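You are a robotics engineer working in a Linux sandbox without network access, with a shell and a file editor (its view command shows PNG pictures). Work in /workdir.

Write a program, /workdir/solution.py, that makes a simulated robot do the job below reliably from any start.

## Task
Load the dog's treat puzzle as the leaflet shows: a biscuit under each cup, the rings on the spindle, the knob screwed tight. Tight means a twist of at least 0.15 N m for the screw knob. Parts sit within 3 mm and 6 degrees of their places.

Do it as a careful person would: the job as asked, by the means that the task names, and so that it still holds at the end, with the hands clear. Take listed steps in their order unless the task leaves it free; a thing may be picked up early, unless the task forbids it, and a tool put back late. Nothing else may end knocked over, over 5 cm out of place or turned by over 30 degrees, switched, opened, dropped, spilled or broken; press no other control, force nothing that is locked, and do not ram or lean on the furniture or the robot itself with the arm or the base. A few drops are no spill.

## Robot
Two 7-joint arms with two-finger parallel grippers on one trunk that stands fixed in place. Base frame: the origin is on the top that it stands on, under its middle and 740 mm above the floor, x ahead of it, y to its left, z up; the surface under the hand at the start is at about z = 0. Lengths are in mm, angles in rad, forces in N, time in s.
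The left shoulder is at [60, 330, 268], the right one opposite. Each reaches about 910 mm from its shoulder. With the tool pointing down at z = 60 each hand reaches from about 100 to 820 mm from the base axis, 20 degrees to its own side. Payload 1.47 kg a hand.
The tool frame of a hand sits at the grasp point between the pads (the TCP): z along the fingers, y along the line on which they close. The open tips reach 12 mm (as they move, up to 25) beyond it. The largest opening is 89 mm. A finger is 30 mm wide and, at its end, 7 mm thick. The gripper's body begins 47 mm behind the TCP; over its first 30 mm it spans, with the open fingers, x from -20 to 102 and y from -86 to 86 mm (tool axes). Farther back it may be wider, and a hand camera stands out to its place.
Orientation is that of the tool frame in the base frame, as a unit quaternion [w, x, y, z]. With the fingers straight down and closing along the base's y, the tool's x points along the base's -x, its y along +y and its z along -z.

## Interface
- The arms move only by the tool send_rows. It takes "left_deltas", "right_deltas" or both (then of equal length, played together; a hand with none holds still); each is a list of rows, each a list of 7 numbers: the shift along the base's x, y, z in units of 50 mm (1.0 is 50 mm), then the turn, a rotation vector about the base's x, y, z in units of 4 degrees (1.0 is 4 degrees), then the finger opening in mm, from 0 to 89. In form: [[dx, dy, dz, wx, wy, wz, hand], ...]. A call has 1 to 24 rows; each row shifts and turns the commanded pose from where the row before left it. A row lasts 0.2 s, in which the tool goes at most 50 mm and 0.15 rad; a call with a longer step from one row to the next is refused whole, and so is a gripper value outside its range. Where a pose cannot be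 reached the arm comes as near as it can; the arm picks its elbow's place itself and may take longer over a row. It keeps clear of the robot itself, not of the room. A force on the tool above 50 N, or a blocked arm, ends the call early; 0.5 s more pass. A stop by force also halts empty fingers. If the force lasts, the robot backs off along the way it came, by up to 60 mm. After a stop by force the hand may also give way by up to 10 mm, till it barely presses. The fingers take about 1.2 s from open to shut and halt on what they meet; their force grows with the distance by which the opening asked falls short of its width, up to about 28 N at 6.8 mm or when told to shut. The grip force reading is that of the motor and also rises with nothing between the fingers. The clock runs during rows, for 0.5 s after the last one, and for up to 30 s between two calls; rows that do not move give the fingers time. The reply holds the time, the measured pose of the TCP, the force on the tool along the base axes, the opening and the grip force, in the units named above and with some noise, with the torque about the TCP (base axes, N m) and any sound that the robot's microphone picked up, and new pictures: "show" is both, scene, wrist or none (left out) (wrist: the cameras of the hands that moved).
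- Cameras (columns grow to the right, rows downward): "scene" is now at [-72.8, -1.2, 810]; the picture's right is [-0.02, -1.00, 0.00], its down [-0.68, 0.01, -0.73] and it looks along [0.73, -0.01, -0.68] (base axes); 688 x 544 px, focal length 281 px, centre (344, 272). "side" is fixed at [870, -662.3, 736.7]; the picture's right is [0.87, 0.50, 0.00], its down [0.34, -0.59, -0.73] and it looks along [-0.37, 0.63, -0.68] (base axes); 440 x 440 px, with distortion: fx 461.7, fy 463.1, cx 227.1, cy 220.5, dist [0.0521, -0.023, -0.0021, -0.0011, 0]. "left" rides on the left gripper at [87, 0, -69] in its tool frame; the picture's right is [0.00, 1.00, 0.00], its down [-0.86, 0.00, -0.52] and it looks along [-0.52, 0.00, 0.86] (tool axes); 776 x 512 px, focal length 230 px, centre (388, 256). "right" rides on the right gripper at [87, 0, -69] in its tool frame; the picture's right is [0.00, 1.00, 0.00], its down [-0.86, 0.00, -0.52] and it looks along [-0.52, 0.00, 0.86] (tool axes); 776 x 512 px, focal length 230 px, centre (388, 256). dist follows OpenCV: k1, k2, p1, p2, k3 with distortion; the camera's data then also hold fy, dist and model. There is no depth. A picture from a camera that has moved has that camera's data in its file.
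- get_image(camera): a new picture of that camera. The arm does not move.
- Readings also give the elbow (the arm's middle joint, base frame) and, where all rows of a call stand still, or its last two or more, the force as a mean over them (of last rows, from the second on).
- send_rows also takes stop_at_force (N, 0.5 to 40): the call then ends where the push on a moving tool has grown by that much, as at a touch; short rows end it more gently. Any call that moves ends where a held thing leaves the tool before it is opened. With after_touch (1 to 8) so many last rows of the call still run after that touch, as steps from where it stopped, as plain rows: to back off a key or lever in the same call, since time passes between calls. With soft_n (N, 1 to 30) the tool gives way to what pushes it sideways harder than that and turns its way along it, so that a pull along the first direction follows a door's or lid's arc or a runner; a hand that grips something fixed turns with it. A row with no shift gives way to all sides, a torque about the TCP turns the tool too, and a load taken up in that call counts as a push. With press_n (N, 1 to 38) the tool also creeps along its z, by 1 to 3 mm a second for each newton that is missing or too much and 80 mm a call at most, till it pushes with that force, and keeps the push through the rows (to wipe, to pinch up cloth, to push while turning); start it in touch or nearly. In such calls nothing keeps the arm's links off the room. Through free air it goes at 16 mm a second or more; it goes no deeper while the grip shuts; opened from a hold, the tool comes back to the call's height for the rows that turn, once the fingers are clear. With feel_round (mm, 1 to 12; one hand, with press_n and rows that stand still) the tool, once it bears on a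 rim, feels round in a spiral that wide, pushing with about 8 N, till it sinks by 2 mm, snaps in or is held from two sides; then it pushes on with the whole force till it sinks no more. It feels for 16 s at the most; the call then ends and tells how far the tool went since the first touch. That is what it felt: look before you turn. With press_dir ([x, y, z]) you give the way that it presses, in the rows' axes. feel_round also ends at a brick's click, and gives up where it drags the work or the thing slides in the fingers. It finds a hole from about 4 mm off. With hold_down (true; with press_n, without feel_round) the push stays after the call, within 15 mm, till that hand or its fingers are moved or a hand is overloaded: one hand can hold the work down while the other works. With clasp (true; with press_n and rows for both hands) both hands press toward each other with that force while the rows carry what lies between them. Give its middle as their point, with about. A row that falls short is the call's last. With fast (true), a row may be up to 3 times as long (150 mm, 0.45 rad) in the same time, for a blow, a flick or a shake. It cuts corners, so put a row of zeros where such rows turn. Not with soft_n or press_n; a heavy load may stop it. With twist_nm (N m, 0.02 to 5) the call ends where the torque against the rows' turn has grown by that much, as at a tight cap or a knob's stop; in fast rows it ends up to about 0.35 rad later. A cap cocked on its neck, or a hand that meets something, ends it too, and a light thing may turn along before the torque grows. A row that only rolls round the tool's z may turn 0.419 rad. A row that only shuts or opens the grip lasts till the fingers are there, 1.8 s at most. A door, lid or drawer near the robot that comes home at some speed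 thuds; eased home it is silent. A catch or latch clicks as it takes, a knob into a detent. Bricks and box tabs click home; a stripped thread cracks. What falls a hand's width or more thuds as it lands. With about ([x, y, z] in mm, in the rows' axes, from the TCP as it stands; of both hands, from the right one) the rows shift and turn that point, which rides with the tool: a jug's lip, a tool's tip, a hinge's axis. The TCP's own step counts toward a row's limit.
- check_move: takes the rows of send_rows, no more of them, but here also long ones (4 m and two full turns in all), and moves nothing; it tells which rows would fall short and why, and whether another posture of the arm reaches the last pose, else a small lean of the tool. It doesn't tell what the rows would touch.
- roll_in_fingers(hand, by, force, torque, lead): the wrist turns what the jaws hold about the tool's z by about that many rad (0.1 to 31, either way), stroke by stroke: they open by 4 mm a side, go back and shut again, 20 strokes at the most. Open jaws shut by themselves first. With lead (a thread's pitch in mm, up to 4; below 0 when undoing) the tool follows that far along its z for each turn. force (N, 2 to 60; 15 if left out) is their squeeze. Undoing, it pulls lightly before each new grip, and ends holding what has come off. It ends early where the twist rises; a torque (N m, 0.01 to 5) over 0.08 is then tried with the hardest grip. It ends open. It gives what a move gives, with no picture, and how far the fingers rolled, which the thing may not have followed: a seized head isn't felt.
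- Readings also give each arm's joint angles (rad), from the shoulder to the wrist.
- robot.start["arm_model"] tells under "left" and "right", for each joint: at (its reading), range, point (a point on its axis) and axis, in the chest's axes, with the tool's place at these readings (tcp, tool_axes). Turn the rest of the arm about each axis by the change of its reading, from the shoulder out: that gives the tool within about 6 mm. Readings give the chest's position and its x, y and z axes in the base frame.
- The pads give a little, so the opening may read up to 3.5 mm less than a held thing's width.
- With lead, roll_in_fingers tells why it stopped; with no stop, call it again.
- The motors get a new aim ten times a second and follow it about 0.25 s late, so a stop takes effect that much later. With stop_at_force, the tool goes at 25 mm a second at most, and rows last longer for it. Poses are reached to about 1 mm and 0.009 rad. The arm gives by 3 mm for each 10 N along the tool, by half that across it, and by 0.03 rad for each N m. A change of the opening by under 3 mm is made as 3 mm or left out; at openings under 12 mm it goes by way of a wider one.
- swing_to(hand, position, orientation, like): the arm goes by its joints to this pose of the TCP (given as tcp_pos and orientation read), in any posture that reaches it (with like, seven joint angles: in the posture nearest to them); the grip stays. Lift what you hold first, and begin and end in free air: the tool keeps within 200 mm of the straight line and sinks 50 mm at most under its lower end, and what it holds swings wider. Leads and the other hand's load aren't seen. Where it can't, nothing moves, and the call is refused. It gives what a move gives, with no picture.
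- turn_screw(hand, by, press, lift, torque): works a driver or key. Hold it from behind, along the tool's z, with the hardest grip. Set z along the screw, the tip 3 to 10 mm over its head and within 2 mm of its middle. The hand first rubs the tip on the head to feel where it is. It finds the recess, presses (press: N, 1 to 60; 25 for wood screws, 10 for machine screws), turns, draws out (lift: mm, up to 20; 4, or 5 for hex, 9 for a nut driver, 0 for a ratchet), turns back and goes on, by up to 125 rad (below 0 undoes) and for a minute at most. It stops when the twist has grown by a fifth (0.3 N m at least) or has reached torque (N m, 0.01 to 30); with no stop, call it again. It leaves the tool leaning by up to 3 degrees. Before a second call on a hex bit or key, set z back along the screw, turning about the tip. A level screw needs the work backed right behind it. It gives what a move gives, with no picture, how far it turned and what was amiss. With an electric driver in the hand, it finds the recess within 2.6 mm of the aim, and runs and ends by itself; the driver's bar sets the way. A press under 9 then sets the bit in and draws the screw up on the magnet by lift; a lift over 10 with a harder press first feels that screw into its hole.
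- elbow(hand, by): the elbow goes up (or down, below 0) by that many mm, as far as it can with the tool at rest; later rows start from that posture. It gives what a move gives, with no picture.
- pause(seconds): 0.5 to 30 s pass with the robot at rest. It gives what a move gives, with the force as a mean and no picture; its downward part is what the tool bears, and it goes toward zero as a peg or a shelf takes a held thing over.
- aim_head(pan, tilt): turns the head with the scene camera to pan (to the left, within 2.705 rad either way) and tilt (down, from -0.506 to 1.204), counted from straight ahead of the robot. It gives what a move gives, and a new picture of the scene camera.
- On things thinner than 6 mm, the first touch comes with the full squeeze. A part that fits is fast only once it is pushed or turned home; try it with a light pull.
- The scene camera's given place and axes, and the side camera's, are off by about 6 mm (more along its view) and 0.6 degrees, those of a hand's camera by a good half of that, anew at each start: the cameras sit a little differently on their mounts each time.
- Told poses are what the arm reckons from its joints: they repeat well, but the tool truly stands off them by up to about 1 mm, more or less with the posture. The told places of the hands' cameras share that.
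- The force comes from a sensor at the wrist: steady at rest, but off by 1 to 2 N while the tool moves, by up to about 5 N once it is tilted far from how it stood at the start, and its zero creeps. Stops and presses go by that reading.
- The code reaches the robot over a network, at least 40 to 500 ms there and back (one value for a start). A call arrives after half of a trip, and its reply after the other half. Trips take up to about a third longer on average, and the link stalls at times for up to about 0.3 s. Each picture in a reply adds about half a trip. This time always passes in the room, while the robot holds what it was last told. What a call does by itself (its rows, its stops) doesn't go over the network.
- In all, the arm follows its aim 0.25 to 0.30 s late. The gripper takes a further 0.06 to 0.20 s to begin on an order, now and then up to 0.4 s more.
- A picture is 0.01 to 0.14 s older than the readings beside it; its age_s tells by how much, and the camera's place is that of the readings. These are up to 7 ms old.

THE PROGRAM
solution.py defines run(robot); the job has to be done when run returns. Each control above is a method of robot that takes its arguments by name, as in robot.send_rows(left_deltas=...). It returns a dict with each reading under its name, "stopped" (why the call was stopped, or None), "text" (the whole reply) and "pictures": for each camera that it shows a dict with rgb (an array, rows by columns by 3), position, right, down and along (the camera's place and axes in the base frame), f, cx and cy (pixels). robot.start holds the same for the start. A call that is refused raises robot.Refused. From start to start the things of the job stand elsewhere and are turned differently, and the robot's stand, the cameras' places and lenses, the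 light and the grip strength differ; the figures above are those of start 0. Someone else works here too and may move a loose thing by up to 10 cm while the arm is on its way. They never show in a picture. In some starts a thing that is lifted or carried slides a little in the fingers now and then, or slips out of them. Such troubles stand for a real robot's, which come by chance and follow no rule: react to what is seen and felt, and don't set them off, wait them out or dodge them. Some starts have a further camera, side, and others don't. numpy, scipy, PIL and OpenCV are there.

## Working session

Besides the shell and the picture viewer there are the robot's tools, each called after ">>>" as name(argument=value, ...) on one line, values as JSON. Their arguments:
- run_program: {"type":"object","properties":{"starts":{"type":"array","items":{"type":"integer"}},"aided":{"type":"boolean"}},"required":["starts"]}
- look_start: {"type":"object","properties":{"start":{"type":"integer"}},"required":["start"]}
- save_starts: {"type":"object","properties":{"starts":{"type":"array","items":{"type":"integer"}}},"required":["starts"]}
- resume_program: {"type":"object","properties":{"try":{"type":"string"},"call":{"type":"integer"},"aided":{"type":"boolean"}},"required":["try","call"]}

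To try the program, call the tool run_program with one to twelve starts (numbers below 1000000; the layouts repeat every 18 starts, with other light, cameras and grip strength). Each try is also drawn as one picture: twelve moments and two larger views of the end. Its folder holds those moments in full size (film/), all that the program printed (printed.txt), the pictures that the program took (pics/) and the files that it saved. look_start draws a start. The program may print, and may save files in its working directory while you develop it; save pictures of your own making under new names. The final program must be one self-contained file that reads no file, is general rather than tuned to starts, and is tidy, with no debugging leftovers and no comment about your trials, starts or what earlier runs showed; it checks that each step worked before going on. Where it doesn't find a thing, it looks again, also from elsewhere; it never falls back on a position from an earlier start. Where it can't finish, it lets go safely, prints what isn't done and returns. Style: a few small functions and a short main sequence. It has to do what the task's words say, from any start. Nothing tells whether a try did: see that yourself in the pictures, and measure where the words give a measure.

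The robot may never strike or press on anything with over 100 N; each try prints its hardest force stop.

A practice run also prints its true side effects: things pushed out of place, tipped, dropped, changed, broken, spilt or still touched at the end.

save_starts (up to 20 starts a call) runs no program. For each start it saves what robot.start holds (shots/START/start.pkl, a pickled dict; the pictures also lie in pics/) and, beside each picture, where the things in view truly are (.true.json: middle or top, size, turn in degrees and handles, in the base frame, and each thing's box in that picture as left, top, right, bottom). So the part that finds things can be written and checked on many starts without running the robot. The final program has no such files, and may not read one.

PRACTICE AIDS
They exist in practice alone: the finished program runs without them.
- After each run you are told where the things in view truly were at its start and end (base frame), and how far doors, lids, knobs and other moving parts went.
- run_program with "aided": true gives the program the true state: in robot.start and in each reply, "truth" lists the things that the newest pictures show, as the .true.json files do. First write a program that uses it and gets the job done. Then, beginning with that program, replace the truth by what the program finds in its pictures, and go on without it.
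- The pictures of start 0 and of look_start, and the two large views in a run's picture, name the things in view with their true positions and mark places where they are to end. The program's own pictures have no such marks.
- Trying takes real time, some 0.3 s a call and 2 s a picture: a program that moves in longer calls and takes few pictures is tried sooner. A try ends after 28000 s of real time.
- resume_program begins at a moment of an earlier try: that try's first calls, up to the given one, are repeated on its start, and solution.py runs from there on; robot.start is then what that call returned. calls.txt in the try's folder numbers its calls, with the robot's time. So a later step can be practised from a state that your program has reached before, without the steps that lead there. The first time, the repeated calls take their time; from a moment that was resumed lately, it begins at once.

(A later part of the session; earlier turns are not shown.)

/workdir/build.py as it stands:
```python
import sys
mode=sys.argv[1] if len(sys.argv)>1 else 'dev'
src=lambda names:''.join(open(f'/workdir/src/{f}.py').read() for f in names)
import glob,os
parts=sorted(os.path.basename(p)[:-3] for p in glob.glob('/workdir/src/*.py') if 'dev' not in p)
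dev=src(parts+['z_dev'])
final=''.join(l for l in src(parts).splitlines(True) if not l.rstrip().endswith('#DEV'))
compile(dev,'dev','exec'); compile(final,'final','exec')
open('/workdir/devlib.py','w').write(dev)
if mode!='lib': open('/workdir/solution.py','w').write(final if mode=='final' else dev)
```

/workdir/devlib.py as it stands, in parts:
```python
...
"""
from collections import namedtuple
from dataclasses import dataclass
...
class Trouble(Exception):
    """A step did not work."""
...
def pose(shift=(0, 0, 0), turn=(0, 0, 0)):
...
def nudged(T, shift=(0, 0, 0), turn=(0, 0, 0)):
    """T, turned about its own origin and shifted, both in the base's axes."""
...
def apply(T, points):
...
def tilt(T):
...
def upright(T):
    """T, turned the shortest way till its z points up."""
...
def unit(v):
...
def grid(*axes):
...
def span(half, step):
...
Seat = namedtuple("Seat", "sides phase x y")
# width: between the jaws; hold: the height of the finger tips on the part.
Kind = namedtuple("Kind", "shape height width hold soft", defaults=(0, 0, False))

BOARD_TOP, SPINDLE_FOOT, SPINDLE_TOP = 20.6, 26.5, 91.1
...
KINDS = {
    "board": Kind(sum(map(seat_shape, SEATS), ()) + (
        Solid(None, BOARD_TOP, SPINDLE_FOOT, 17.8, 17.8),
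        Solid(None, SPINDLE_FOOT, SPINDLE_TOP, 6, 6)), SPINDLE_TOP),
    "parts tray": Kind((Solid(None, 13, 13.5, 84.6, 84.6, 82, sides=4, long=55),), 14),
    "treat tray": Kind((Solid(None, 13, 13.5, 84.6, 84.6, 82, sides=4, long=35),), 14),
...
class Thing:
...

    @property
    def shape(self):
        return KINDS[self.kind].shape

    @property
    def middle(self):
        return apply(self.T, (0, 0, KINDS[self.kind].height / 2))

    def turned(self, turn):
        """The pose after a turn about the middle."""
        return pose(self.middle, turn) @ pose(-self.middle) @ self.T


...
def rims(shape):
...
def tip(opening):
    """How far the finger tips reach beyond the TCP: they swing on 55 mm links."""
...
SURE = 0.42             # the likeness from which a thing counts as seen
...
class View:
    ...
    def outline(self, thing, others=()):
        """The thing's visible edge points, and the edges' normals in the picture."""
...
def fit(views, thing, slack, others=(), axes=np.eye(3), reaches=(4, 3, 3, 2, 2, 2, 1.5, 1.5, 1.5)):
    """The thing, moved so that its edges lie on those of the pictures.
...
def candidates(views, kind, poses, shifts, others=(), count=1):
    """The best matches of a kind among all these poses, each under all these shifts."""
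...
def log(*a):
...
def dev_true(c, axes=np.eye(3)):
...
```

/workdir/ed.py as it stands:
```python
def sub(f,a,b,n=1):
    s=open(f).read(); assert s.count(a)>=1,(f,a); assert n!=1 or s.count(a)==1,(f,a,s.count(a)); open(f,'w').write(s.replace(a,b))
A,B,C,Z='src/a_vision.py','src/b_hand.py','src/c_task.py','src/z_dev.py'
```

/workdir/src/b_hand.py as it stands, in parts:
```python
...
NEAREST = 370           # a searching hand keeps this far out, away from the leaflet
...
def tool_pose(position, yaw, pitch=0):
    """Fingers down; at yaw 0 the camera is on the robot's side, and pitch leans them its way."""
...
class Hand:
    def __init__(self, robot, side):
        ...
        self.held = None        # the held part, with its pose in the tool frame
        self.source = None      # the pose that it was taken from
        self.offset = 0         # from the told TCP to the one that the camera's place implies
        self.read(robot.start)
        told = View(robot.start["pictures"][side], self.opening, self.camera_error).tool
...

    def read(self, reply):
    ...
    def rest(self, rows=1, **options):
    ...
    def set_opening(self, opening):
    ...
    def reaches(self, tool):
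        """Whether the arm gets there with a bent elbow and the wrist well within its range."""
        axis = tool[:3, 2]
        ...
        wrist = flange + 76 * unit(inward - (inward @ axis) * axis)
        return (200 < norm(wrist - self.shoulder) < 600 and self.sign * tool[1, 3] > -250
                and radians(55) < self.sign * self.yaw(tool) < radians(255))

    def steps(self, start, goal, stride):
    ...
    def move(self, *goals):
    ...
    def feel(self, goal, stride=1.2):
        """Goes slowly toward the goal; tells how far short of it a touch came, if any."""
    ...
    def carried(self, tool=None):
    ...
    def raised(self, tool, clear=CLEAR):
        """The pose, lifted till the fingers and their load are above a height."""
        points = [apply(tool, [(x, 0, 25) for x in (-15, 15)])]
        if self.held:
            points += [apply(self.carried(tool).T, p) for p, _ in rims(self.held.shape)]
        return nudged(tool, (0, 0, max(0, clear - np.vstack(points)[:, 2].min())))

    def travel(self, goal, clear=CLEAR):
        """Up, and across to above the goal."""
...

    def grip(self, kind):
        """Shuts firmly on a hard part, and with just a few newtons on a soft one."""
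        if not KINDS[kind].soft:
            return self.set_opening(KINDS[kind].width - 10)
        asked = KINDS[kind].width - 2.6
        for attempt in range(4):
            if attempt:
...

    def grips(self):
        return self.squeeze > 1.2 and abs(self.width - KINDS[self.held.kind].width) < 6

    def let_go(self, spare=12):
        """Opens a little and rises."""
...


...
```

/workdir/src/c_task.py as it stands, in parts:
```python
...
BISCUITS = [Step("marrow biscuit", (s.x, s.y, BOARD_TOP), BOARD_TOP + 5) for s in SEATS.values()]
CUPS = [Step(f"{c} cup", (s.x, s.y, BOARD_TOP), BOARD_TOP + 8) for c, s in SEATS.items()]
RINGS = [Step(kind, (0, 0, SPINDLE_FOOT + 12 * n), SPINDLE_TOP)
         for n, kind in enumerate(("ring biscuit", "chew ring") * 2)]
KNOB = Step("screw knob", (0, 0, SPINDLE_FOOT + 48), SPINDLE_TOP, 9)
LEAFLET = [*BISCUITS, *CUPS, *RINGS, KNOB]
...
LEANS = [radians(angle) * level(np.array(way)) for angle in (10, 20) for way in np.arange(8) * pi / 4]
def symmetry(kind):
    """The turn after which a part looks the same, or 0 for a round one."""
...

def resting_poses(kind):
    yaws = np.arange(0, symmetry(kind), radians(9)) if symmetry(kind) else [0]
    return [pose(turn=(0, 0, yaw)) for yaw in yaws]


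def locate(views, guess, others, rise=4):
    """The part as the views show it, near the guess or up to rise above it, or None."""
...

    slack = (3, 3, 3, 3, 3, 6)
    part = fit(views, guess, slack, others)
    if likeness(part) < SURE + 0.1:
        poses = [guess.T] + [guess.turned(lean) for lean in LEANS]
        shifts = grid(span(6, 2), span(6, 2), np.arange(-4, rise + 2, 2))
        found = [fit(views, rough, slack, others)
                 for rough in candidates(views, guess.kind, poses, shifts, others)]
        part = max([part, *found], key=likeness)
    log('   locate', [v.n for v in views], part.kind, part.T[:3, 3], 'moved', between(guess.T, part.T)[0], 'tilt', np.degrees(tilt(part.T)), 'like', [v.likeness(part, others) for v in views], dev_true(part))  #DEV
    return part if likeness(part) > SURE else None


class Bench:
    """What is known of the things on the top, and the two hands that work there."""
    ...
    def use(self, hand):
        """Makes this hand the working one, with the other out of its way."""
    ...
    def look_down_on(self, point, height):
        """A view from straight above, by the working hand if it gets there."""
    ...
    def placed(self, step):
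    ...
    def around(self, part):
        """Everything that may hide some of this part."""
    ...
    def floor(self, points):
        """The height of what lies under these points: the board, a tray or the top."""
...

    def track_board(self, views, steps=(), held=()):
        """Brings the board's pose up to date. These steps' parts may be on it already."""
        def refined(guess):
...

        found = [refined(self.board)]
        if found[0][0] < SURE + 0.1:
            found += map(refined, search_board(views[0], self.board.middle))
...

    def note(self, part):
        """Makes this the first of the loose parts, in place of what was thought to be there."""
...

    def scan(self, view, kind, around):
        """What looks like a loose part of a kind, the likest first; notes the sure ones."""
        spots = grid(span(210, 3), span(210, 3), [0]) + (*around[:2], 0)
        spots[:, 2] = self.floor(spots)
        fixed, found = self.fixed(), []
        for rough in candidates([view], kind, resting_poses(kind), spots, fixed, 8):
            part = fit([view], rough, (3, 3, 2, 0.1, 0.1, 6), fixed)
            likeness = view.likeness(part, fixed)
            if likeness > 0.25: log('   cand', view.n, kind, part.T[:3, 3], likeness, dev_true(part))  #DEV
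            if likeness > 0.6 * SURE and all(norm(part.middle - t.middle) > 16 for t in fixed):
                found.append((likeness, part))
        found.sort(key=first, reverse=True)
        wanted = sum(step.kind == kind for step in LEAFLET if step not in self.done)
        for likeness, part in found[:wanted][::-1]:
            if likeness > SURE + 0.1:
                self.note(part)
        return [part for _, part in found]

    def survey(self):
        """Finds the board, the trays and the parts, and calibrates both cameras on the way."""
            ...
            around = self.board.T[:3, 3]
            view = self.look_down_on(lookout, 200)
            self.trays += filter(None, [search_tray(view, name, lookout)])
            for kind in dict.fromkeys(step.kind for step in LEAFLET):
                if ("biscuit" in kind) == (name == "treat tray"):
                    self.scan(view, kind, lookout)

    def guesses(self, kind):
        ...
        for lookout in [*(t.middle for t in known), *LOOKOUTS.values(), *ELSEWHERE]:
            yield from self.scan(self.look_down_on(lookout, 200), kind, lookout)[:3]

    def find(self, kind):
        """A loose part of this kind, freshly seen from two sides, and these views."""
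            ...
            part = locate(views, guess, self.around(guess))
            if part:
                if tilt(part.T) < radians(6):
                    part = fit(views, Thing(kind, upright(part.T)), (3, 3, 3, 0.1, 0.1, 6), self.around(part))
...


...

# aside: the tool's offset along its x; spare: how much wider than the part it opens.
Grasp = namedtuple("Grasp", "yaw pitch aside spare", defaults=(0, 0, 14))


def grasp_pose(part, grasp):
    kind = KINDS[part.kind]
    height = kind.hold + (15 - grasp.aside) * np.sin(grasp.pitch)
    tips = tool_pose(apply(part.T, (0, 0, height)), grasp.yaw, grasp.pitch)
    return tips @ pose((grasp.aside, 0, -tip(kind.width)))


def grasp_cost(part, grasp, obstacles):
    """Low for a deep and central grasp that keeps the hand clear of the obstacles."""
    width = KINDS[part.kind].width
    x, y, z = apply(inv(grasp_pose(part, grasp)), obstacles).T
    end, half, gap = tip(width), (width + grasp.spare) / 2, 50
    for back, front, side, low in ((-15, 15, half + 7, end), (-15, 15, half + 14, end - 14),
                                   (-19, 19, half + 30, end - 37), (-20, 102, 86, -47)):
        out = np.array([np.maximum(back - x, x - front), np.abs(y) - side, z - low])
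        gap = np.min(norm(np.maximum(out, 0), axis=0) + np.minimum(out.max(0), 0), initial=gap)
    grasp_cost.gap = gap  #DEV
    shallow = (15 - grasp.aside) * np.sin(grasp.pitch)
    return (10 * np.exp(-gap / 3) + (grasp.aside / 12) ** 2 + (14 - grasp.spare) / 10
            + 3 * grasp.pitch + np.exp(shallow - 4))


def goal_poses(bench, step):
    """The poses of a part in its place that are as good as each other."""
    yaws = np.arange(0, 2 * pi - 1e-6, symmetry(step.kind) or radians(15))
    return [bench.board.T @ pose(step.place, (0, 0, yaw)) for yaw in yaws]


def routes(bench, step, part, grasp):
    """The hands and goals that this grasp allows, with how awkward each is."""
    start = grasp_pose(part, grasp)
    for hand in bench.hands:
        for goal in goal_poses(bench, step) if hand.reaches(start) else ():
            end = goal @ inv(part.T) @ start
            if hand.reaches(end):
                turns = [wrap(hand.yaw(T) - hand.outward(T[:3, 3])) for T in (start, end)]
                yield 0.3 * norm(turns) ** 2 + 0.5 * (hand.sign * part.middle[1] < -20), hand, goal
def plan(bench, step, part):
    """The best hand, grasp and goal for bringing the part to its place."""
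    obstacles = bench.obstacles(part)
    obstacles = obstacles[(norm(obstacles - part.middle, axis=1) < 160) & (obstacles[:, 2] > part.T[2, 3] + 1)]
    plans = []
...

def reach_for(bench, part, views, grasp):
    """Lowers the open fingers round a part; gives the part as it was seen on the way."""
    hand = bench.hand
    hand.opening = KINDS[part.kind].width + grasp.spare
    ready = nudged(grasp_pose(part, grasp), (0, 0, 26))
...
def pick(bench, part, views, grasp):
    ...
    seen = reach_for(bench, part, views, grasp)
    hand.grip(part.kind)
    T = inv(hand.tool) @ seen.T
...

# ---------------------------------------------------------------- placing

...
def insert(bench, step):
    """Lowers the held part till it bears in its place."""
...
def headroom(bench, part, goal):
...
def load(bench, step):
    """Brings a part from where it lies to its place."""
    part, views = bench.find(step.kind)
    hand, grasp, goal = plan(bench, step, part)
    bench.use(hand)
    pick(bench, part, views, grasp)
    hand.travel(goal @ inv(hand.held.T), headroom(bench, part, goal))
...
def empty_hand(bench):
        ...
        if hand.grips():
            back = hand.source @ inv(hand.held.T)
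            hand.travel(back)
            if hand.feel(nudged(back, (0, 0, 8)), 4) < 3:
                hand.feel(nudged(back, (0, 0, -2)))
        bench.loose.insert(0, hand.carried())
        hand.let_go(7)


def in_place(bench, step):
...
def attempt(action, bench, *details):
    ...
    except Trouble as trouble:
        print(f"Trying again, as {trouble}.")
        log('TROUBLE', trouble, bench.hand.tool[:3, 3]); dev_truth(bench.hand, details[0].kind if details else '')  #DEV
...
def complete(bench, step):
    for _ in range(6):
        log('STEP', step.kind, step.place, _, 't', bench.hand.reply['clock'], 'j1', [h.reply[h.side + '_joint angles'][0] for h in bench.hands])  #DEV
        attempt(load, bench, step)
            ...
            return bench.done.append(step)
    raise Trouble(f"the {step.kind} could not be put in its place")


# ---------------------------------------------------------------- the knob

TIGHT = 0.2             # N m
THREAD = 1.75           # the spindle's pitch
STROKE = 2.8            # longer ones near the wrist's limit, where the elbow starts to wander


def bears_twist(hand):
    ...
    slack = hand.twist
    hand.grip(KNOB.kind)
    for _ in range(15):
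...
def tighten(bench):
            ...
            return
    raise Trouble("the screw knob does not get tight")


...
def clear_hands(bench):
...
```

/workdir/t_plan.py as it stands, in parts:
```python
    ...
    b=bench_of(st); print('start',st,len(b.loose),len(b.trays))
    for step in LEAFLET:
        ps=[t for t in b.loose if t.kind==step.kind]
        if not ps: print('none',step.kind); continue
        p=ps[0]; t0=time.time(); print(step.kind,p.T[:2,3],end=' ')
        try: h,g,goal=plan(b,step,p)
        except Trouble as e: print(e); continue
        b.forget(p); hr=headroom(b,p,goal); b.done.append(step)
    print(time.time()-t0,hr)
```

```bash
cd /workdir && python3 - <<'E'
from ed import *
# ---- things
sub(A,'''# width: between the jaws; hold: the height of the finger tips on the part.
Kind = namedtuple("Kind", "shape height width hold soft", defaults=(0, 0, False))''','''# width: between the jaws; hold: the height of the finger tips on the part.
# A treat is soft, and the same either way up.
Kind = namedtuple("Kind", "shape height width hold treat", defaults=(0, 0, False))''')
sub(A,'''    def turned(self, turn):''','''    @property
    def points(self):
        return apply(self.T, np.vstack([points for points, _ in rims(self.shape)]))

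    @property
    def foot(self):
        """The point under the middle that is level with the lowest one."""
        return np.r_[self.middle[:2], self.points[:, 2].min()]

    def turned(self, turn):''')
# ---- hand
sub(B,'''        points = [apply(tool, [(x, 0, 25) for x in (-15, 15)])]
        if self.held:
            points += [apply(self.carried(tool).T, p) for p, _ in rims(self.held.shape)]
        return nudged(tool, (0, 0, max(0, clear - np.vstack(points)[:, 2].min())))
''','''        lowest = apply(tool, [(-15, 0, 25), (15, 0, 25)])[:, 2].min()
        if self.held:
            lowest = min(lowest, self.carried(tool).foot[2])
        return nudged(tool, (0, 0, max(0, clear - lowest)))
''')
sub(B,'''    def grip(self, kind):
        """Shuts firmly on a hard part, and with just a few newtons on a soft one."""
        if not KINDS[kind].soft:
            return self.set_opening(KINDS[kind].width - 10)
        asked = KINDS[kind].width - 2.6
''','''    def grip(self, width, soft=False):
        """Shuts firmly on a hard part, and with just a few newtons on a soft one."""
        self.gripped = width
        if not soft:
            return self.set_opening(width - 10)
        asked = width - 2.6
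''')
sub(B,'abs(self.width - KINDS[self.held.kind].width) < 6','abs(self.width - self.gripped) < 7')
sub(B,'''        self.source = None      # the pose that it was taken from
''','''        self.source = None      # the pose that it was taken from
        self.gripped = 0        # the width that it should have
''')
sub(B,'''        """Whether the arm gets there with a bent elbow and the wrist well within its range."""''','''        """Whether the arm gets there with ease, and without leaning toward the leaflet."""''')
sub(B,'''        return (200 < norm(wrist - self.shoulder) < 600 and self.sign * tool[1, 3] > -250
''','''        return (200 < norm(wrist - self.shoulder) < 600 and self.sign * tool[1, 3] > -250
                and flange[0] > min(NEAREST - 40, tool[0, 3] - 20)
''')
# ---- finding
sub(C,'''def resting_poses(kind):
    yaws = np.arange(0, symmetry(kind), radians(9)) if symmetry(kind) else [0]
    return [pose(turn=(0, 0, yaw)) for yaw in yaws]
''','''def standing_poses(kind):
    yaws = np.arange(0, symmetry(kind), radians(9)) if symmetry(kind) else [0]
    return [pose(turn=(0, 0, yaw)) for yaw in yaws]


def fallen_poses(kind):
    """The ways in which a part may lean or lie, each with its foot at the origin."""
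    leans = (30, 60, 90) if KINDS[kind].treat else (30, 60, 90, 115, 180)
    face_down = pose(turn=(0, 0, -KINDS[kind].shape[0].phase))
    poses = [pose(turn=(0, 0, yaw)) @ pose(turn=(0, lean, 0)) @ face_down
             for yaw, lean in radians(grid(np.arange(0, 360, 15), leans))]
    return [nudged(T, -Thing(kind, T).foot) for T in poses]
''')
sub(C,'''def locate(views, guess, others, rise=4):''','''def locate(views, guess, others, rise=10):''')
sub(C,'''    slack = (3, 3, 3, 3, 3, 6)
    part = fit(views, guess, slack, others)
    if likeness(part) < SURE + 0.1:
        poses = [guess.T] + [guess.turned(lean) for lean in LEANS]
        shifts = grid(span(6, 2), span(6, 2), np.arange(-4, rise + 2, 2))
        found = [fit(views, rough, slack, others)
                 for rough in candidates(views, guess.kind, poses, shifts, others)]
        part = max([part, *found], key=likeness)
''','''    slack = (3, 3, 3, 3, 3, 6)
    part = fit(views, guess, slack, others)
    searches = [([guess.T] + [guess.turned(lean) for lean in LEANS], 6)]
    for poses in standing_poses(guess.kind), fallen_poses(guess.kind):
        searches.append(([nudged(T, guess.foot) for T in poses], 12))
    for poses, aside in searches:
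        if likeness(part) < SURE + 0.13:
            shifts = grid(span(aside, 2), span(aside, 2), np.arange(-4, rise + 2, 2))
            found = [fit(views, rough, slack, others)
                     for rough in candidates(views, guess.kind, poses, shifts, others)]
            part = max([part, *found], key=likeness)
''')
sub(C,'''    def scan(self, view, kind, around):
        """What looks like a loose part of a kind, the likest first; notes the sure ones."""
        spots = grid(span(210, 3), span(210, 3), [0]) + (*around[:2], 0)
        spots[:, 2] = self.floor(spots)
        fixed, found = self.fixed(), []
        for rough in candidates([view], kind, resting_poses(kind), spots, fixed, 8):
            part = fit([view], rough, (3, 3, 2, 0.1, 0.1, 6), fixed)
            likeness = view.likeness(part, fixed)
            if likeness > 0.25: log('   cand', view.n, kind, part.T[:3, 3], likeness, dev_true(part))  #DEV
            if likeness > 0.6 * SURE and all(norm(part.middle - t.middle) > 16 for t in fixed):
                found.append((likeness, part))
        found.sort(key=first, reverse=True)
        wanted = sum(step.kind == kind for step in LEAFLET if step not in self.done)
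        for likeness, part in found[:wanted][::-1]:
            if likeness > SURE + 0.1:
                self.note(part)
        return [part for _, part in found]
''','''    def scan(self, view, kind, around, poses):
        """What looks like a loose part in one of these poses, each with its likeness."""
        spots = grid(span(210, 3), span(210, 3), [0]) + (*around[:2], 0)
        spots[:, 2] = self.floor(spots)
        fixed = self.fixed()
        for rough in candidates([view], kind, poses, spots, fixed, 8):
            part = fit([view], rough, (3, 3, 2, 0.1, 0.1, 6), fixed)
            likeness = view.likeness(part, fixed)
            if likeness > 0.25: log('   cand', view.n, kind, part.middle, np.degrees(tilt(part.T)), likeness, dev_true(part))  #DEV
            if likeness > 0.6 * SURE and all(norm(part.middle - t.middle) > 16 for t in fixed):
                yield likeness, part
''')
sub(C,'''            for kind in dict.fromkeys(step.kind for step in LEAFLET):
                if ("biscuit" in kind) == (name == "treat tray"):
                    self.scan(view, kind, lookout)
''','''            for kind, count in Counter(step.kind for step in LEAFLET).items():
                if ("biscuit" in kind) == (name == "treat tray"):
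                    found = sorted(self.scan(view, kind, lookout, standing_poses(kind)), key=first)
                    for likeness, part in found[-count:]:
                        if likeness > SURE:
                            self.note(part)
''')
sub(A,'from collections import namedtuple','from collections import Counter, namedtuple')
sub(C,'''            yield from self.scan(self.look_down_on(lookout, 200), kind, lookout)[:3]
''','''            view = self.look_down_on(lookout, 200)
            found = [(norm((part.middle - lookout)[:2]) / 500 - likeness, part)
                     for poses in (standing_poses(kind), fallen_poses(kind))
                     for likeness, part in self.scan(view, kind, lookout, poses)]
            yield from (part for _, part in sorted(found, key=first)[:3])
''')
sub(C,'''            if part:
                if tilt(part.T) < radians(6):''','''            if part and all(norm(part.middle - t.middle) > 9 for t in self.fixed()[1:]):
                if tilt(part.T) < radians(6):''')
sub(C,'''        found = [refined(self.board)]
        if found[0][0] < SURE + 0.1:''','''        if len(views[0].outline(self.board, [*held, *self.fixed()[1:]])[0]) < 130:
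            return              # the hand hides too much of it to tell
        found = [refined(self.board)]
        if found[0][0] < SURE + 0.1:''')
# ---- picking
s=open(C).read()
a=s.index('# aside: the tool'); b=s.index('def goal_poses')
s=s[:a]+'''# aside: the tool's offset along its x; spare: how much wider than the part it
# opens; lift: how much higher than usual it grips.
Grasp = namedtuple("Grasp", "yaw pitch aside spare lift", defaults=(0, 0, 14, 0))


def hold_on(part):
    """The width between the jaws, and the point that the finger tips go down to."""
    kind = KINDS[part.kind]
    if tilt(part.T) < radians(35):
        return kind.width, apply(part.T, (0, 0, kind.hold))
    across = unit(np.cross(part.T[:3, 2], (0, 0, 1)))
    x, y, z = apply(part.T, (0, 0, part.shape[0].z1 / 2))
    return np.ptp(part.points @ across), np.array([x, y, max(z - 12, part.foot[2] + 1.5)])


def shallowness(grasp):
    """How much higher the tips are at the part's middle than at their lowest corner."""
    return 15 * abs(np.sin(grasp.pitch)) - grasp.aside * np.sin(grasp.pitch) + grasp.lift


def grasp_pose(part, grasp):
    width, point = hold_on(part)
    tips = tool_pose(point + (0, 0, shallowness(grasp)), grasp.yaw, grasp.pitch)
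    return tips @ pose((grasp.aside, 0, -tip(width)))


def clearance(tool, width, spare, obstacles):
    """The least gap between the obstacles and the hand as it opens round this width."""
    x, y, z = apply(inv(tool), obstacles).T
    end, half, gap = tip(width), (width + spare) / 2, 50
    for back, front, side, low in ((-15, 15, half + 7, end), (-15, 15, half + 14, end - 14),
                                   (-19, 19, half + 30, end - 37), (-20, 102, 86, -47)):
        out = np.array([np.maximum(back - x, x - front), np.abs(y) - side, z - low])
        gap = np.min(norm(np.maximum(out, 0), axis=0) + np.minimum(out.max(0), 0), initial=gap)
    return gap


def best_grasp(part, yaw, pitch, obstacles, lifts=(0,)):
    """The deepest and most central grasp that keeps clear of the obstacles, and its cost."""
    width, graded = hold_on(part)[0], []
    for style in grid(span(10 + 5 * (width // 25), 5), (7, 14), lifts):
        grasp = Grasp(yaw, pitch, *style)
        gap = clearance(grasp_pose(part, grasp), width, grasp.spare, obstacles)
        graded.append((10 * np.exp(-gap / 3) + (grasp.aside / 12) ** 2 + (14 - grasp.spare) / 10
                       + 3 * abs(pitch) + np.exp((shallowness(grasp) - 4) / 1.5), grasp))
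    return min(graded, key=first)


'''+s[b:]
a=s.index('    obstacles = bench.obstacles(part)\n    obstacles = obstacles['); b=s.index('def reach_for')
s=s[:a]+'''    obstacles, plans = bench.beside(part), []
    for yaw, pitch in radians(grid(np.arange(0, 360, 5), (0, 10, 20, 28))):
        route = min(routes(bench, step, part, Grasp(yaw, pitch)), key=first, default=None)
        if route:
            awkwardness, hand, goal = route
            cost, grasp = best_grasp(part, yaw, pitch, obstacles)
            plans.append((cost + awkwardness, hand, grasp, goal))
    if not plans:
        raise Trouble(f"the {part.kind} is out of reach")
    dev_plan(part, plans, obstacles)  #DEV
    return min(plans, key=first)[1:]


'''+s[b:]
a=s.index('# ---------------------------------------------------------------- placing')
s=s[:a]+'''# ---------------------------------------------------------------- parts that have fallen

PITCHES = radians(np.arange(-24, 49, 6))


def plan_righting(bench, part):
    """The best hand and grasp for a part that leans or lies, and the pitch to end at."""
    obstacles, plans = bench.beside(part), []
    for sense, pitch in grid((1, -1), PITCHES):
        yaw = np.arctan2(-sense * part.T[1, 2], -sense * part.T[0, 2])
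        last = np.clip(pitch + sense * tilt(part.T), PITCHES[0], PITCHES[-1])
        left = tilt(part.T) - abs(last - pitch)
        cost, grasp = best_grasp(part, yaw, pitch, obstacles, (0, 3, 6))
        cost += 8 * left + 6 * (left > radians(31))
        plans += [(cost + 0.5 * (hand.sign * part.middle[1] < 0), hand, grasp, last)
                  for hand in bench.hands if hand.reaches(grasp_pose(part, grasp))]
    if not plans:
        raise Trouble(f"the fallen {part.kind} is out of reach")
    dev_plan(part, plans, obstacles)  #DEV
    return min(plans, key=first)[1:]


def free_spot(bench, pitch):
    """The tool's pose that rests the held part where there is most room, best in a tray."""
    hand = bench.hand
    obstacles, options = bench.obstacles(hand.carried()), []
    spots = grid(np.arange(440, 620, 15), hand.sign * np.arange(60, 440, 15), [0])
    spots[:, 2] = bench.floor(spots)
    for yaw in hand.sign * radians((90, 115, 140)):
        tool = tool_pose((0, 0, 0), yaw, pitch)
        tool = nudged(tool, -hand.carried(tool).foot)
        for spot in spots:
            goal = nudged(tool, spot)
            room = min(norm(obstacles[:, :2] - spot[:2], axis=1).min() - 30, 20)
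            if room > 0 and hand.reaches(goal):
                room = min(room, clearance(goal, hand.gripped, 14, obstacles))
                options.append((room + 2 * spot[2] - abs(spot[1]) / 50 - abs(yaw), goal))
    if not options:
        raise Trouble(f"there is no room to stand the {hand.held.kind} up")
    log('  spot', max(options, key=first)[0], max(options, key=first)[1][:3, 3], np.degrees(hand.yaw(max(options, key=first)[1])))  #DEV
    return max(options, key=first)[1]


def stand_up(bench, part, views):
    """Turns a fallen part as far upright as the wrist allows, and lets it settle."""
    hand, grasp, pitch = plan_righting(bench, part)
    bench.use(hand)
    pick(bench, part, views, grasp)
    hand.set_down(free_spot(bench, pitch))
    bench.release()


'''+s[a:]
open(C,'w').write(s)
sub(C,'''    def track_board(''','''    def beside(self, part):
        """The points of those obstacles that a hand on this part could meet."""
        points = self.obstacles(part)
        return points[(norm(points - part.middle, axis=1) < 160) & (points[:, 2] > part.foot[2] + 1)]

    def track_board(''')
sub(C,'''    def scan(self''','''    def release(self):
        """Lets go, and notes the part as standing under the hand."""
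        part = Thing(self.hand.held.kind, upright(self.hand.carried().T))
        part.T[:3, 3] = self.hand.carried().foot
        part.T[2, 3] = self.floor(part.T[None, :3, 3])[0]
        self.loose.insert(0, part)
        self.hand.let_go(9)

    def scan(self''')
sub(C,'hand.opening = KINDS[part.kind].width + grasp.spare','hand.opening = hold_on(part)[0] + grasp.spare')
sub(C,'hand.grip(part.kind)','hand.grip(hold_on(seen)[0], KINDS[part.kind].treat)')
sub(C,'hand.grip(KNOB.kind)','hand.grip(KINDS[KNOB.kind].width)')
sub(C,'''            back = hand.source @ inv(hand.held.T)
            hand.travel(back)
            if hand.feel(nudged(back, (0, 0, 8)), 4) < 3:
                hand.feel(nudged(back, (0, 0, -2)))
        bench.loose.insert(0, hand.carried())
        hand.let_go(7)
''','''            hand.set_down(hand.source @ inv(hand.held.T))
        bench.release()
''')
sub(B,'''    def let_go(self''','''    def set_down(self, goal):
        """Carries the held part to the goal, and lowers it till it bears."""
        self.travel(goal)
        if not self.feel(nudged(goal, (0, 0, 12)), 4):
            self.feel(nudged(goal, (0, 0, -3)))

    def let_go(self''')
sub(C,'''    part, views = bench.find(step.kind)
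    hand, grasp, goal''','''    part, views = bench.find(step.kind)
    if tilt(part.T) > radians(10):
        return stand_up(bench, part, views)
    hand, grasp, goal''')
sub(C,'''    """Brings a part from where it lies to its place."""''','''    """Brings a part to its place, or at least onto its foot if it has fallen."""''')
sub(C,'''    for _ in range(6):
        log('STEP\'''','''    for _ in range(8):
        log('STEP\'''')
sub(C,'''    raise Trouble(f"the {step.kind} could not be put in its place")
''','''    raise Trouble(f"the {step.kind} could not be put in its place")


def check_again(bench, steps):
    for step in steps:
        if not attempt(in_place, bench, step):
            bench.done.remove(step)
            complete(bench, step)
''')
sub(C,'''            return
    raise Trouble("the screw knob does not get tight")''','''            return
        check_again(bench, [KNOB])
    raise Trouble("the screw knob does not get tight")''')
sub(C,'''        for step in LEAFLET:
            complete(bench, step)
        tighten(bench)
        for step in CUPS:
            if not in_place(bench, step):
                bench.done.remove(step)
                complete(bench, step)
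''','''        for step in BISCUITS:
            complete(bench, step)
        check_again(bench, BISCUITS[:-1])
        for step in (*CUPS, *RINGS, KNOB):
            complete(bench, step)
        tighten(bench)
        check_again(bench, CUPS)
''')
open(Z,'a').write('''def dev_plan(part, plans, obstacles):
    best = min(plans, key=first); g = best[2]
    log('  plan', best[0], best[1].side, np.degrees(g[:2]), g[2:], 'gap', clearance(grasp_pose(part, g), hold_on(part)[0], g.spare, obstacles), 'end', np.degrees(best[3]) if np.ndim(best[3]) == 0 else '')
''')
E
python3 build.py && time python3 t_plan.py 0 17 2>&1 | cut -c1-150
```

```text
start 0 13 1
marrow biscuit [ 560. -416.]   plan 0.21 right [145.00 0.00] (0.00 14.00 0.00) gap 14.42 end 
marrow biscuit [ 545. -369.]   plan 0.23 right [145.00 0.00] (0.00 14.00 0.00) gap 14.86 end 
marrow biscuit [ 531. -321.]   plan 0.27 right [150.00 0.00] (0.00 14.00 0.00) gap 13.55 end 
marrow biscuit [ 516. -273.]   plan 0.10 right [195.00 0.00] (0.00 14.00 0.00) gap 17.93 end 
red cup [476. 158.]   plan 0.57 right [235.00 0.00] (0.00 14.00 0.00) gap 31.75 end 
yellow cup [471. 241.]   plan 0.11 left [170.00 0.00] (0.00 14.00 0.00) gap 17.54 end 
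green cup [466. 306.]   plan 0.12 left [175.00 0.00] (0.00 14.00 0.00) gap 15.97 end 
blue cup [458. 369.]   plan 0.12 left [170.00 0.00] (0.00 14.00 0.00) gap 48.59 end 
ring biscuit [ 481. -404.]   plan 0.12 right [165.00 0.00] (0.00 14.00 0.00) gap 16.22 end 
chew ring [552. 172.]   plan 0.07 left [160.00 0.00] (0.00 14.00 0.00) gap 31.18 end 
ring biscuit [ 457. -328.]   plan 0.07 right [185.00 0.00] (0.00 14.00 0.00) gap 26.51 end 
chew ring [545. 275.]   plan 0.11 left [180.00 0.00] (0.00 14.00 0.00) gap 17.28 end 
screw knob [537. 360.]   plan 0.07 left [180.00 0.00] (0.00 14.00 0.00) gap 50.00 end 
0.6166751384735107 106.10000000000001
start 17 13 1
marrow biscuit [ 567. -465.]   plan 0.32 right [210.00 0.00] (0.00 14.00 0.00) gap 15.23 end 
marrow biscuit [ 586. -419.]   plan 0.28 right [210.00 0.00] (0.00 14.00 0.00) gap 14.92 end 
marrow biscuit [ 605. -373.]   plan 0.25 right [205.00 0.00] (0.00 14.00 0.00) gap 13.68 end 
marrow biscuit [ 624. -326.]   plan 0.14 right [165.00 0.00] (0.00 14.00 0.00) gap 16.07 end 
red cup [489.  50.]   plan 0.30 left [115.00 0.00] (0.00 14.00 0.00) gap 12.95 end 
yellow cup [500. 189.]   plan 0.94 left [165.00 10.00] (5.00 14.00 0.00) gap 18.39 end 
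green cup [500. 254.]   plan 0.15 left [165.00 0.00] (0.00 14.00 0.00) gap 15.83 end 
blue cup [498. 318.]   plan 1.90 left [180.00 20.00] (5.00 14.00 0.00) gap 47.50 end 
ring biscuit [ 514. -405.]   plan 0.11 right [160.00 0.00] (0.00 14.00 0.00) gap 17.39 end 
chew ring [576. 134.]   plan 0.13 left [140.00 0.00] (0.00 14.00 0.00) gap 17.39 end 
ring biscuit [ 544. -331.]   plan 0.08 right [175.00 0.00] (0.00 14.00 0.00) gap 23.68 end 
chew ring [576. 216.]   plan 0.10 left [170.00 0.00] (0.00 14.00 0.00) gap 17.13 end 
screw knob [576. 302.]   plan 0.07 left [175.00 0.00] (0.00 14.00 0.00) gap 50.00 end 
1.0242586135864258 106.1
real	0m23.346s
user	0m18.242s
sys	0m0.408s
```

```bash
cd /workdir && cat > harness.py <<'E'

# ---- practice harness: drops each part once
_rng = [None]
_dropped = set()
_real_load, _real_pick = load, pick
def load(bench, step):
    load.step = step
    return _real_load(bench, step)
def pick(bench, part, views, grasp):
    _real_pick(bench, part, views, grasp)
    step, hand = load.step, bench.hand
    if step in _dropped or LEAFLET.index(step) not in VICTIMS: return
    _dropped.add(step)
    if _rng[0] is None: _rng[0] = np.random.default_rng(int(abs(bench.board.T[0, 3]) * 100))
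    rng = _rng[0]
    goal = bench.placed(step).T.copy(); goal[:3, :3] = part.T[:3, :3]
    clear = headroom(bench, part, goal)
    a, b = hand.raised(hand.tool, clear), hand.raised(goal @ inv(hand.held.T), clear)
    if MODE == 'drop':
        hand.move(a)
        steps = hand.steps(a, b, 40); k = int(rng.integers(0, len(steps)))
        rows = [np.r_[np.divide(s, 50), np.degrees(t) / 4, hand.opening + (12 if i >= k else 0)].tolist() for i, (s, t) in enumerate(steps[:k + 3])]
        hand.opening += 12
        hand.read(hand.robot.send_rows(**{hand.side + '_deltas': rows}))
    else:
        for _ in range(200):
            p = np.array([rng.uniform(450, 600), hand.sign * rng.uniform(30, 420), 0]); p[2] = bench.floor(p[None])[0]
            tool = tool_pose(p, hand.sign * radians(rng.uniform(60, 250)), radians(62))
            tool = nudged(tool, p + (0, 0, 6) - hand.carried(tool).foot)
            obs = bench.obstacles(hand.carried()); obs = obs[obs[:, 2] > p[2] + 1]
            if hand.reaches(tool) and clearance(tool, hand.gripped, 14, obs) > 2 and norm(obs[:, :2] - p[:2], axis=1).min() > 38: break
            tool = tool_pose(p, hand.sign * radians(rng.uniform(60, 250)), radians(62))
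            tool = nudged(tool, p + (0, 0, 22) - hand.carried(tool).foot)
            if hand.reaches(tool) and clearance(tool, hand.gripped, 14, obs) > 2 and norm(obs[:, :2] - p[:2], axis=1).min() > 38: break
        hand.travel(tool); hand.feel(tool, 4)
        hand.set_opening(hand.width + 14)
    hand.rest(3)
    log('SABOTAGE', step.kind, hand.carried().middle)
    raise Trouble('it was dropped for practice')
def run(robot):
    bench = Bench(robot)
    bench.survey()
    for n in STEPS:
        try: complete(bench, LEAFLET[n]); log('DONE', LEAFLET[n].kind)
        except Trouble as t: print('FAILED', LEAFLET[n].kind, t); log('FAILED', t); empty_hand(bench)
    clear_hands(bench)
E
cat > mkh.py <<'E'
import sys,subprocess
subprocess.run(['python3','build.py'])
s=open('solution.py').read().replace('print(f"Trying again, as {trouble}.")','pass')
open('solution.py','w').write(s+f'\nMODE={sys.argv[1]!r}\nSTEPS={sys.argv[2]}\nVICTIMS={sys.argv[3] if len(sys.argv)>3 else sys.argv[2]}\n'+open('harness.py').read())
E
python3 mkh.py topple "[0,1,4,5,6,7]"; python3 -c "import solution"
```

```text
(no output)
```

>>> run_program(starts=[5,9,12], aided=true)

```text
start 5: the program ran to its end; ended at 1145 s after 579 calls; force stops 0; side effects: none; picture: runs/019_start5/film.png
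truly, at the start (base frame, mm): puzzle board middle [494.0, -46.0, 46.0], turned -158.0 degrees; marrow biscuit middle [589.0, -398.0, 14.0], turned 91.0 degrees; red puzzle cup middle [477.0, 176.0, 28.0], turned 85.0 degrees; marrow biscuit middle [588.0, -348.0, 14.0], turned 91.0 degrees; yellow puzzle cup middle [482.0, 241.0, 28.0], turned 105.0 degrees; marrow biscuit middle [587.0, -298.0, 14.0], turned 91.0 degrees; green puzzle cup middle [488.0, 306.0, 28.0], turned 70.0 degrees; marrow biscuit middle [587.0, -248.0, 14.0], turned 91.0 degrees; blue puzzle cup middle [491.0, 370.0, 28.0], turned 110.0 degrees; ring biscuit middle [516.0, -364.0, 10.0], turned 91.0 degrees; chew ring middle [554.0, 180.0, 10.0], turned 85.0 degrees; ring biscuit middle [515.0, -284.0, 10.0], turned 91.0 degrees; chew ring middle [560.0, 262.0, 10.0], turned 85.0 degrees; screw knob middle [567.0, 348.0, 18.0], turned 85.0 degrees; leaflet middle [205.0, -23.0, 133.0], turned 92.0 degrees; treat tray middle [548.0, -324.0, 7.0], turned 91.0 degrees
truly, at the end (base frame, mm): puzzle board middle [494.0, -46.0, 46.0], turned -158.0 degrees; marrow biscuit middle [589.0, -398.0, 14.0], turned 91.0 degrees; red puzzle cup middle [601.0, -49.0, 45.0], turned -5.0 degrees; marrow biscuit middle [588.0, -348.0, 14.0], turned 91.0 degrees; yellow puzzle cup middle [419.0, -122.0, 45.0], turned 22.0 degrees; marrow biscuit middle [587.0, -298.0, 14.0], turned 91.0 degrees; green puzzle cup middle [570.0, 29.0, 45.0], turned 23.0 degrees; marrow biscuit middle [544.0, -193.0, 10.0], turned -163.0 degrees; blue puzzle cup middle [386.0, -43.0, 45.0], turned 58.0 degrees; ring biscuit middle [516.0, -364.0, 10.0], turned 91.0 degrees; chew ring middle [554.0, 180.0, 10.0], turned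 85.0 degrees; ring biscuit middle [515.0, -284.0, 10.0], turned 91.0 degrees; chew ring middle [560.0, 262.0, 10.0], turned 85.0 degrees; screw knob middle [567.0, 348.0, 18.0], turned 85.0 degrees; treat tray middle [548.0, -324.0, 7.0], turned 91.0 degrees; parts tray middle [525.0, 271.0, 7.0], turned 85.0 degrees
FAILED marrow biscuit the marrow biscuit could not be put in its place
FAILED marrow biscuit the marrow biscuit could not be put in its place

start 9: the program ran to its end; ended at 1191 s after 611 calls; force stops 0; side effects: none; picture: runs/019_start9/film.png
truly, at the start (base frame, mm): puzzle board middle [473.0, -93.0, 46.0], turned 171.0 degrees; marrow biscuit middle [532.0, -428.0, 14.0], turned 93.0 degrees; red puzzle cup middle [426.0, 89.0, 24.0], turned 172.0 degrees; marrow biscuit middle [529.0, -378.0, 14.0], turned 93.0 degrees; yellow puzzle cup middle [467.0, 241.0, 28.0], turned 114.0 degrees; marrow biscuit middle [526.0, -329.0, 14.0], turned 93.0 degrees; green puzzle cup middle [462.0, 306.0, 28.0], turned 79.0 degrees; marrow biscuit middle [523.0, -279.0, 14.0], turned 93.0 degrees; blue puzzle cup middle [455.0, 369.0, 28.0], turned 119.0 degrees; ring biscuit middle [458.0, -398.0, 10.0], turned 93.0 degrees; chew ring middle [456.0, 163.0, 10.0], turned 8.0 degrees; ring biscuit middle [453.0, -318.0, 10.0], turned 93.0 degrees; chew ring middle [541.0, 273.0, 10.0], turned 94.0 degrees; screw knob middle [535.0, 359.0, 18.0], turned 94.0 degrees; treat tray middle [487.0, -356.0, 7.0], turned 93.0 degrees; leaflet middle [197.0, -62.0, 133.0], turned 89.0 degrees
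truly, at the end (base frame, mm): puzzle board middle [473.0, -93.0, 46.0], turned 171.0 degrees; marrow biscuit middle [532.0, -428.0, 14.0], turned 93.0 degrees; red puzzle cup middle [476.0, -200.0, 20.0], turned 80.0 degrees; marrow biscuit middle [529.0, -379.0, 14.0], turned 93.0 degrees; yellow puzzle cup middle [370.0, -119.0, 45.0], turned 82.0 degrees; marrow biscuit middle [372.0, -118.0, 31.0], turned 83.0 degrees; green puzzle cup middle [577.0, -67.0, 45.0], turned -9.0 degrees; marrow biscuit middle [564.0, -150.0, 31.0], turned 123.0 degrees; blue puzzle cup middle [381.0, -37.0, 45.0], turned 99.0 degrees; ring biscuit middle [458.0, -398.0, 10.0], turned 93.0 degrees; chew ring middle [456.0, 163.0, 10.0], turned 8.0 degrees; ring biscuit middle [453.0, -318.0, 10.0], turned 93.0 degrees; chew ring middle [541.0, 273.0, 10.0], turned 94.0 degrees; screw knob middle [535.0, 359.0, 18.0], turned 94.0 degrees; treat tray middle [487.0, -356.0, 7.0], turned 93.0 degrees; parts tray middle [504.0, 277.0, 7.0], turned 94.0 degrees
truly, parts that move: iron heat dial turns from 0 (shut) to 270 (open) degrees: 0 at the start, 0 to 0 on the way, 0 at the end
FAILED red cup the red cup could not be put in its place

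start 12: the program crashed; ended at 440 s after 195 calls; force stops 0; side effects: cup red on the floor; picture: runs/019_start12/film.png
truly, at the start (base frame, mm): puzzle board middle [543.0, -84.0, 46.0], turned 21.0 degrees; marrow biscuit middle [593.0, -481.0, 14.0], turned 79.0 degrees; red puzzle cup middle [511.0, 125.0, 28.0], turned 91.0 degrees; marrow biscuit middle [603.0, -432.0, 14.0], turned 79.0 degrees; yellow puzzle cup middle [510.0, 190.0, 28.0], turned 111.0 degrees; marrow biscuit middle [612.0, -383.0, 14.0], turned 79.0 degrees; green puzzle cup middle [510.0, 255.0, 28.0], turned 76.0 degrees; marrow biscuit middle [622.0, -334.0, 14.0], turned 79.0 degrees; blue puzzle cup middle [507.0, 319.0, 28.0], turned 116.0 degrees; ring biscuit middle [529.0, -433.0, 10.0], turned 79.0 degrees; chew ring middle [587.0, 136.0, 10.0], turned 91.0 degrees; ring biscuit middle [544.0, -355.0, 10.0], turned 79.0 degrees; chew ring middle [586.0, 218.0, 10.0], turned 91.0 degrees; screw knob middle [585.0, 304.0, 18.0], turned 91.0 degrees; leaflet middle [253.0, -143.0, 133.0], turned 91.0 degrees; parts tray middle [550.0, 223.0, 7.0], turned 91.0 degrees
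truly, at the end (base frame, mm): puzzle board middle [543.0, -84.0, 46.0], turned 21.0 degrees; marrow biscuit middle [478.0, -218.0, 10.0], turned 163.0 degrees; red puzzle cup middle [421.0, 821.0, -721.0], turned -42.0 degrees; marrow biscuit middle [620.0, -10.0, 31.0], turned 115.0 degrees; yellow puzzle cup middle [510.0, 190.0, 28.0], turned 111.0 degrees; marrow biscuit middle [625.0, -224.0, 10.0], turned 108.0 degrees; green puzzle cup middle [510.0, 255.0, 28.0], turned 76.0 degrees; marrow biscuit middle [437.0, -80.0, 31.0], turned 70.0 degrees; blue puzzle cup middle [507.0, 319.0, 28.0], turned 116.0 degrees; ring biscuit middle [529.0, -433.0, 10.0], turned 79.0 degrees; chew ring middle [587.0, 136.0, 10.0], turned 91.0 degrees; ring biscuit middle [544.0, -355.0, 10.0], turned 79.0 degrees; chew ring middle [586.0, 218.0, 10.0], turned 91.0 degrees; screw knob middle [585.0, 304.0, 18.0], turned 91.0 degrees; parts tray middle [550.0, 223.0, 7.0], turned 91.0 degrees; iron heat dial middle [713.0, 702.0, 199.0], turned to 0.0 degrees (shut 0.0, open 270.0)
truly, parts that move: iron heat dial turns from 0 (shut) to 270 (open) degrees: 0 at the start, 0 to 0 on the way, 0 at the end
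Traceback (most recent call last):
  File "solution.py", line 1193, in attempt
    return action(bench, *details)
  File "solution.py", line 1338, in load
    return _real_load(bench, step)
  File "solution.py", line 1151, in load
    part, views = bench.find(step.kind)
                  ~~~~~~~~~~^^^^^^^^^^^
  File "solution.py", line 899, in find
    raise Trouble(f"no {kind} is to be seen")
<run_path>.Trouble: no red cup is to be seen

During handling of the above exception, another exception occurred:

Traceback (most recent call last):
  File "solution.py", line 1374, in run
    try: complete(bench, LEAFLET[n]); log('DONE', LEAFLET[n].kind)
         ~~~~~~~~^^^^^^^^^^^^^^^^^^^
  File "solution.py", line 1204, in complete
    attempt(load, bench, step)
    ~~~~~~~^^^^^^^^^^^^^^^^^^^
  File "solution.py", line 1196, in attempt
    log('TROUBLE', trouble, bench.hand.tool[:3, 3]); dev_truth(bench.hand, details[0].kind if details else '')  #DEV
                                                     ~~~~~~~~~^^^^^^^^^^^^^^^^^^^^^^^^^^^^^^^^^^^^^^^^^^^^^^^^
  File "solution.py", line 1316, in dev_truth
    if t['tilt'] > 3 or t['name'].replace(' puzzle', '') == kind: log('   TRUTH', t['name'], t['centre'], t['yaw'], t['tilt'])
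       ~^^^^^^^^
KeyError: 'tilt'
```

```bash
cd /workdir && sed -i "s/t\['tilt'\] > 3/t.get('tilt', 0) > 3/" src/z_dev.py; awk '/SABOTAGE/{p=1} p' runs/019_start5/log.txt | grep -vE "board v|tray v|squeeze|held v|off \[" | head -48 | cut -c1-190
```

```text
(no output)
```

```bash
cd /workdir && awk '/SABOTAGE red/{p=1} p' runs/019_start9/log.txt | grep -vE "board v|tray v|squeeze|held v|off \[" | head -42 | cut -c1-190; for s in 5 9 12; do echo == $s; grep -E "SABOTAGE|DONE|FAILED|TROUBLE" runs/019_start$s/log.txt | grep -v practice| cut -c1-70 | uniq -c -w 30; done
```

```text
== 5
      1 TROUBLE the marrow biscuit has slipped out [502.56 -147.84 51.37]
      7 TROUBLE the marrow biscuit is not where it was [606.45 -47.06 81.12]
      1 FAILED the marrow biscuit could not be put in its place
      7 TROUBLE the marrow biscuit is not where it was [606.88 -45.52 79.24]
      1 TROUBLE the fingers missed the marrow biscuit [604.16 -45.34 55.17]
      1 FAILED the marrow biscuit could not be put in its place
      1 TROUBLE the red cup has slipped out [473.67 153.65 51.18]
      1 DONE red cup
      1 TROUBLE the yellow cup has slipped out [505.27 211.55 54.38]
      1 DONE yellow cup
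      1 TROUBLE the green cup has slipped out [496.37 247.35 55.48]
      1 DONE green cup
      1 TROUBLE the blue cup has slipped out [494.97 242.55 57.48]
      1 DONE blue cup
== 9
      1 TROUBLE the marrow biscuit has slipped out [473.50 -195.46 67.37]
      1 DONE marrow biscuit
      1 TROUBLE the marrow biscuit has slipped out [512.00 -323.86 50.47]
      1 DONE marrow biscuit
      1 TROUBLE the red cup has slipped out [488.60 -195.86 70.67]
      7 TROUBLE the fingers met something beside the red cup [467.90 -198.06 4
      1 FAILED the red cup could not be put in its place
      1 TROUBLE the yellow cup has slipped out [488.21 191.58 61.09]
      1 TROUBLE the yellow cup is not where it was [376.13 -138.51 68.60]
      1 TROUBLE the fingers missed the yellow cup [378.50 -141.96 53.27]
      1 DONE yellow cup
      1 TROUBLE the green cup has slipped out [490.01 65.08 50.69]
      1 DONE green cup
      2 TROUBLE the blue cup has slipped out [465.41 304.68 52.19]
      1 DONE blue cup
== 12
      1 TROUBLE the marrow biscuit has slipped out [543.44 -174.94 111.72]
      1 DONE marrow biscuit
      1 TROUBLE the marrow biscuit has slipped out [570.74 -260.04 47.32]
      1 DONE marrow biscuit
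      1 TROUBLE the red cup has slipped out [475.84 431.86 66.55]
      1 TROUBLE no red cup is to be seen [581.14 163.78 199.70]
```

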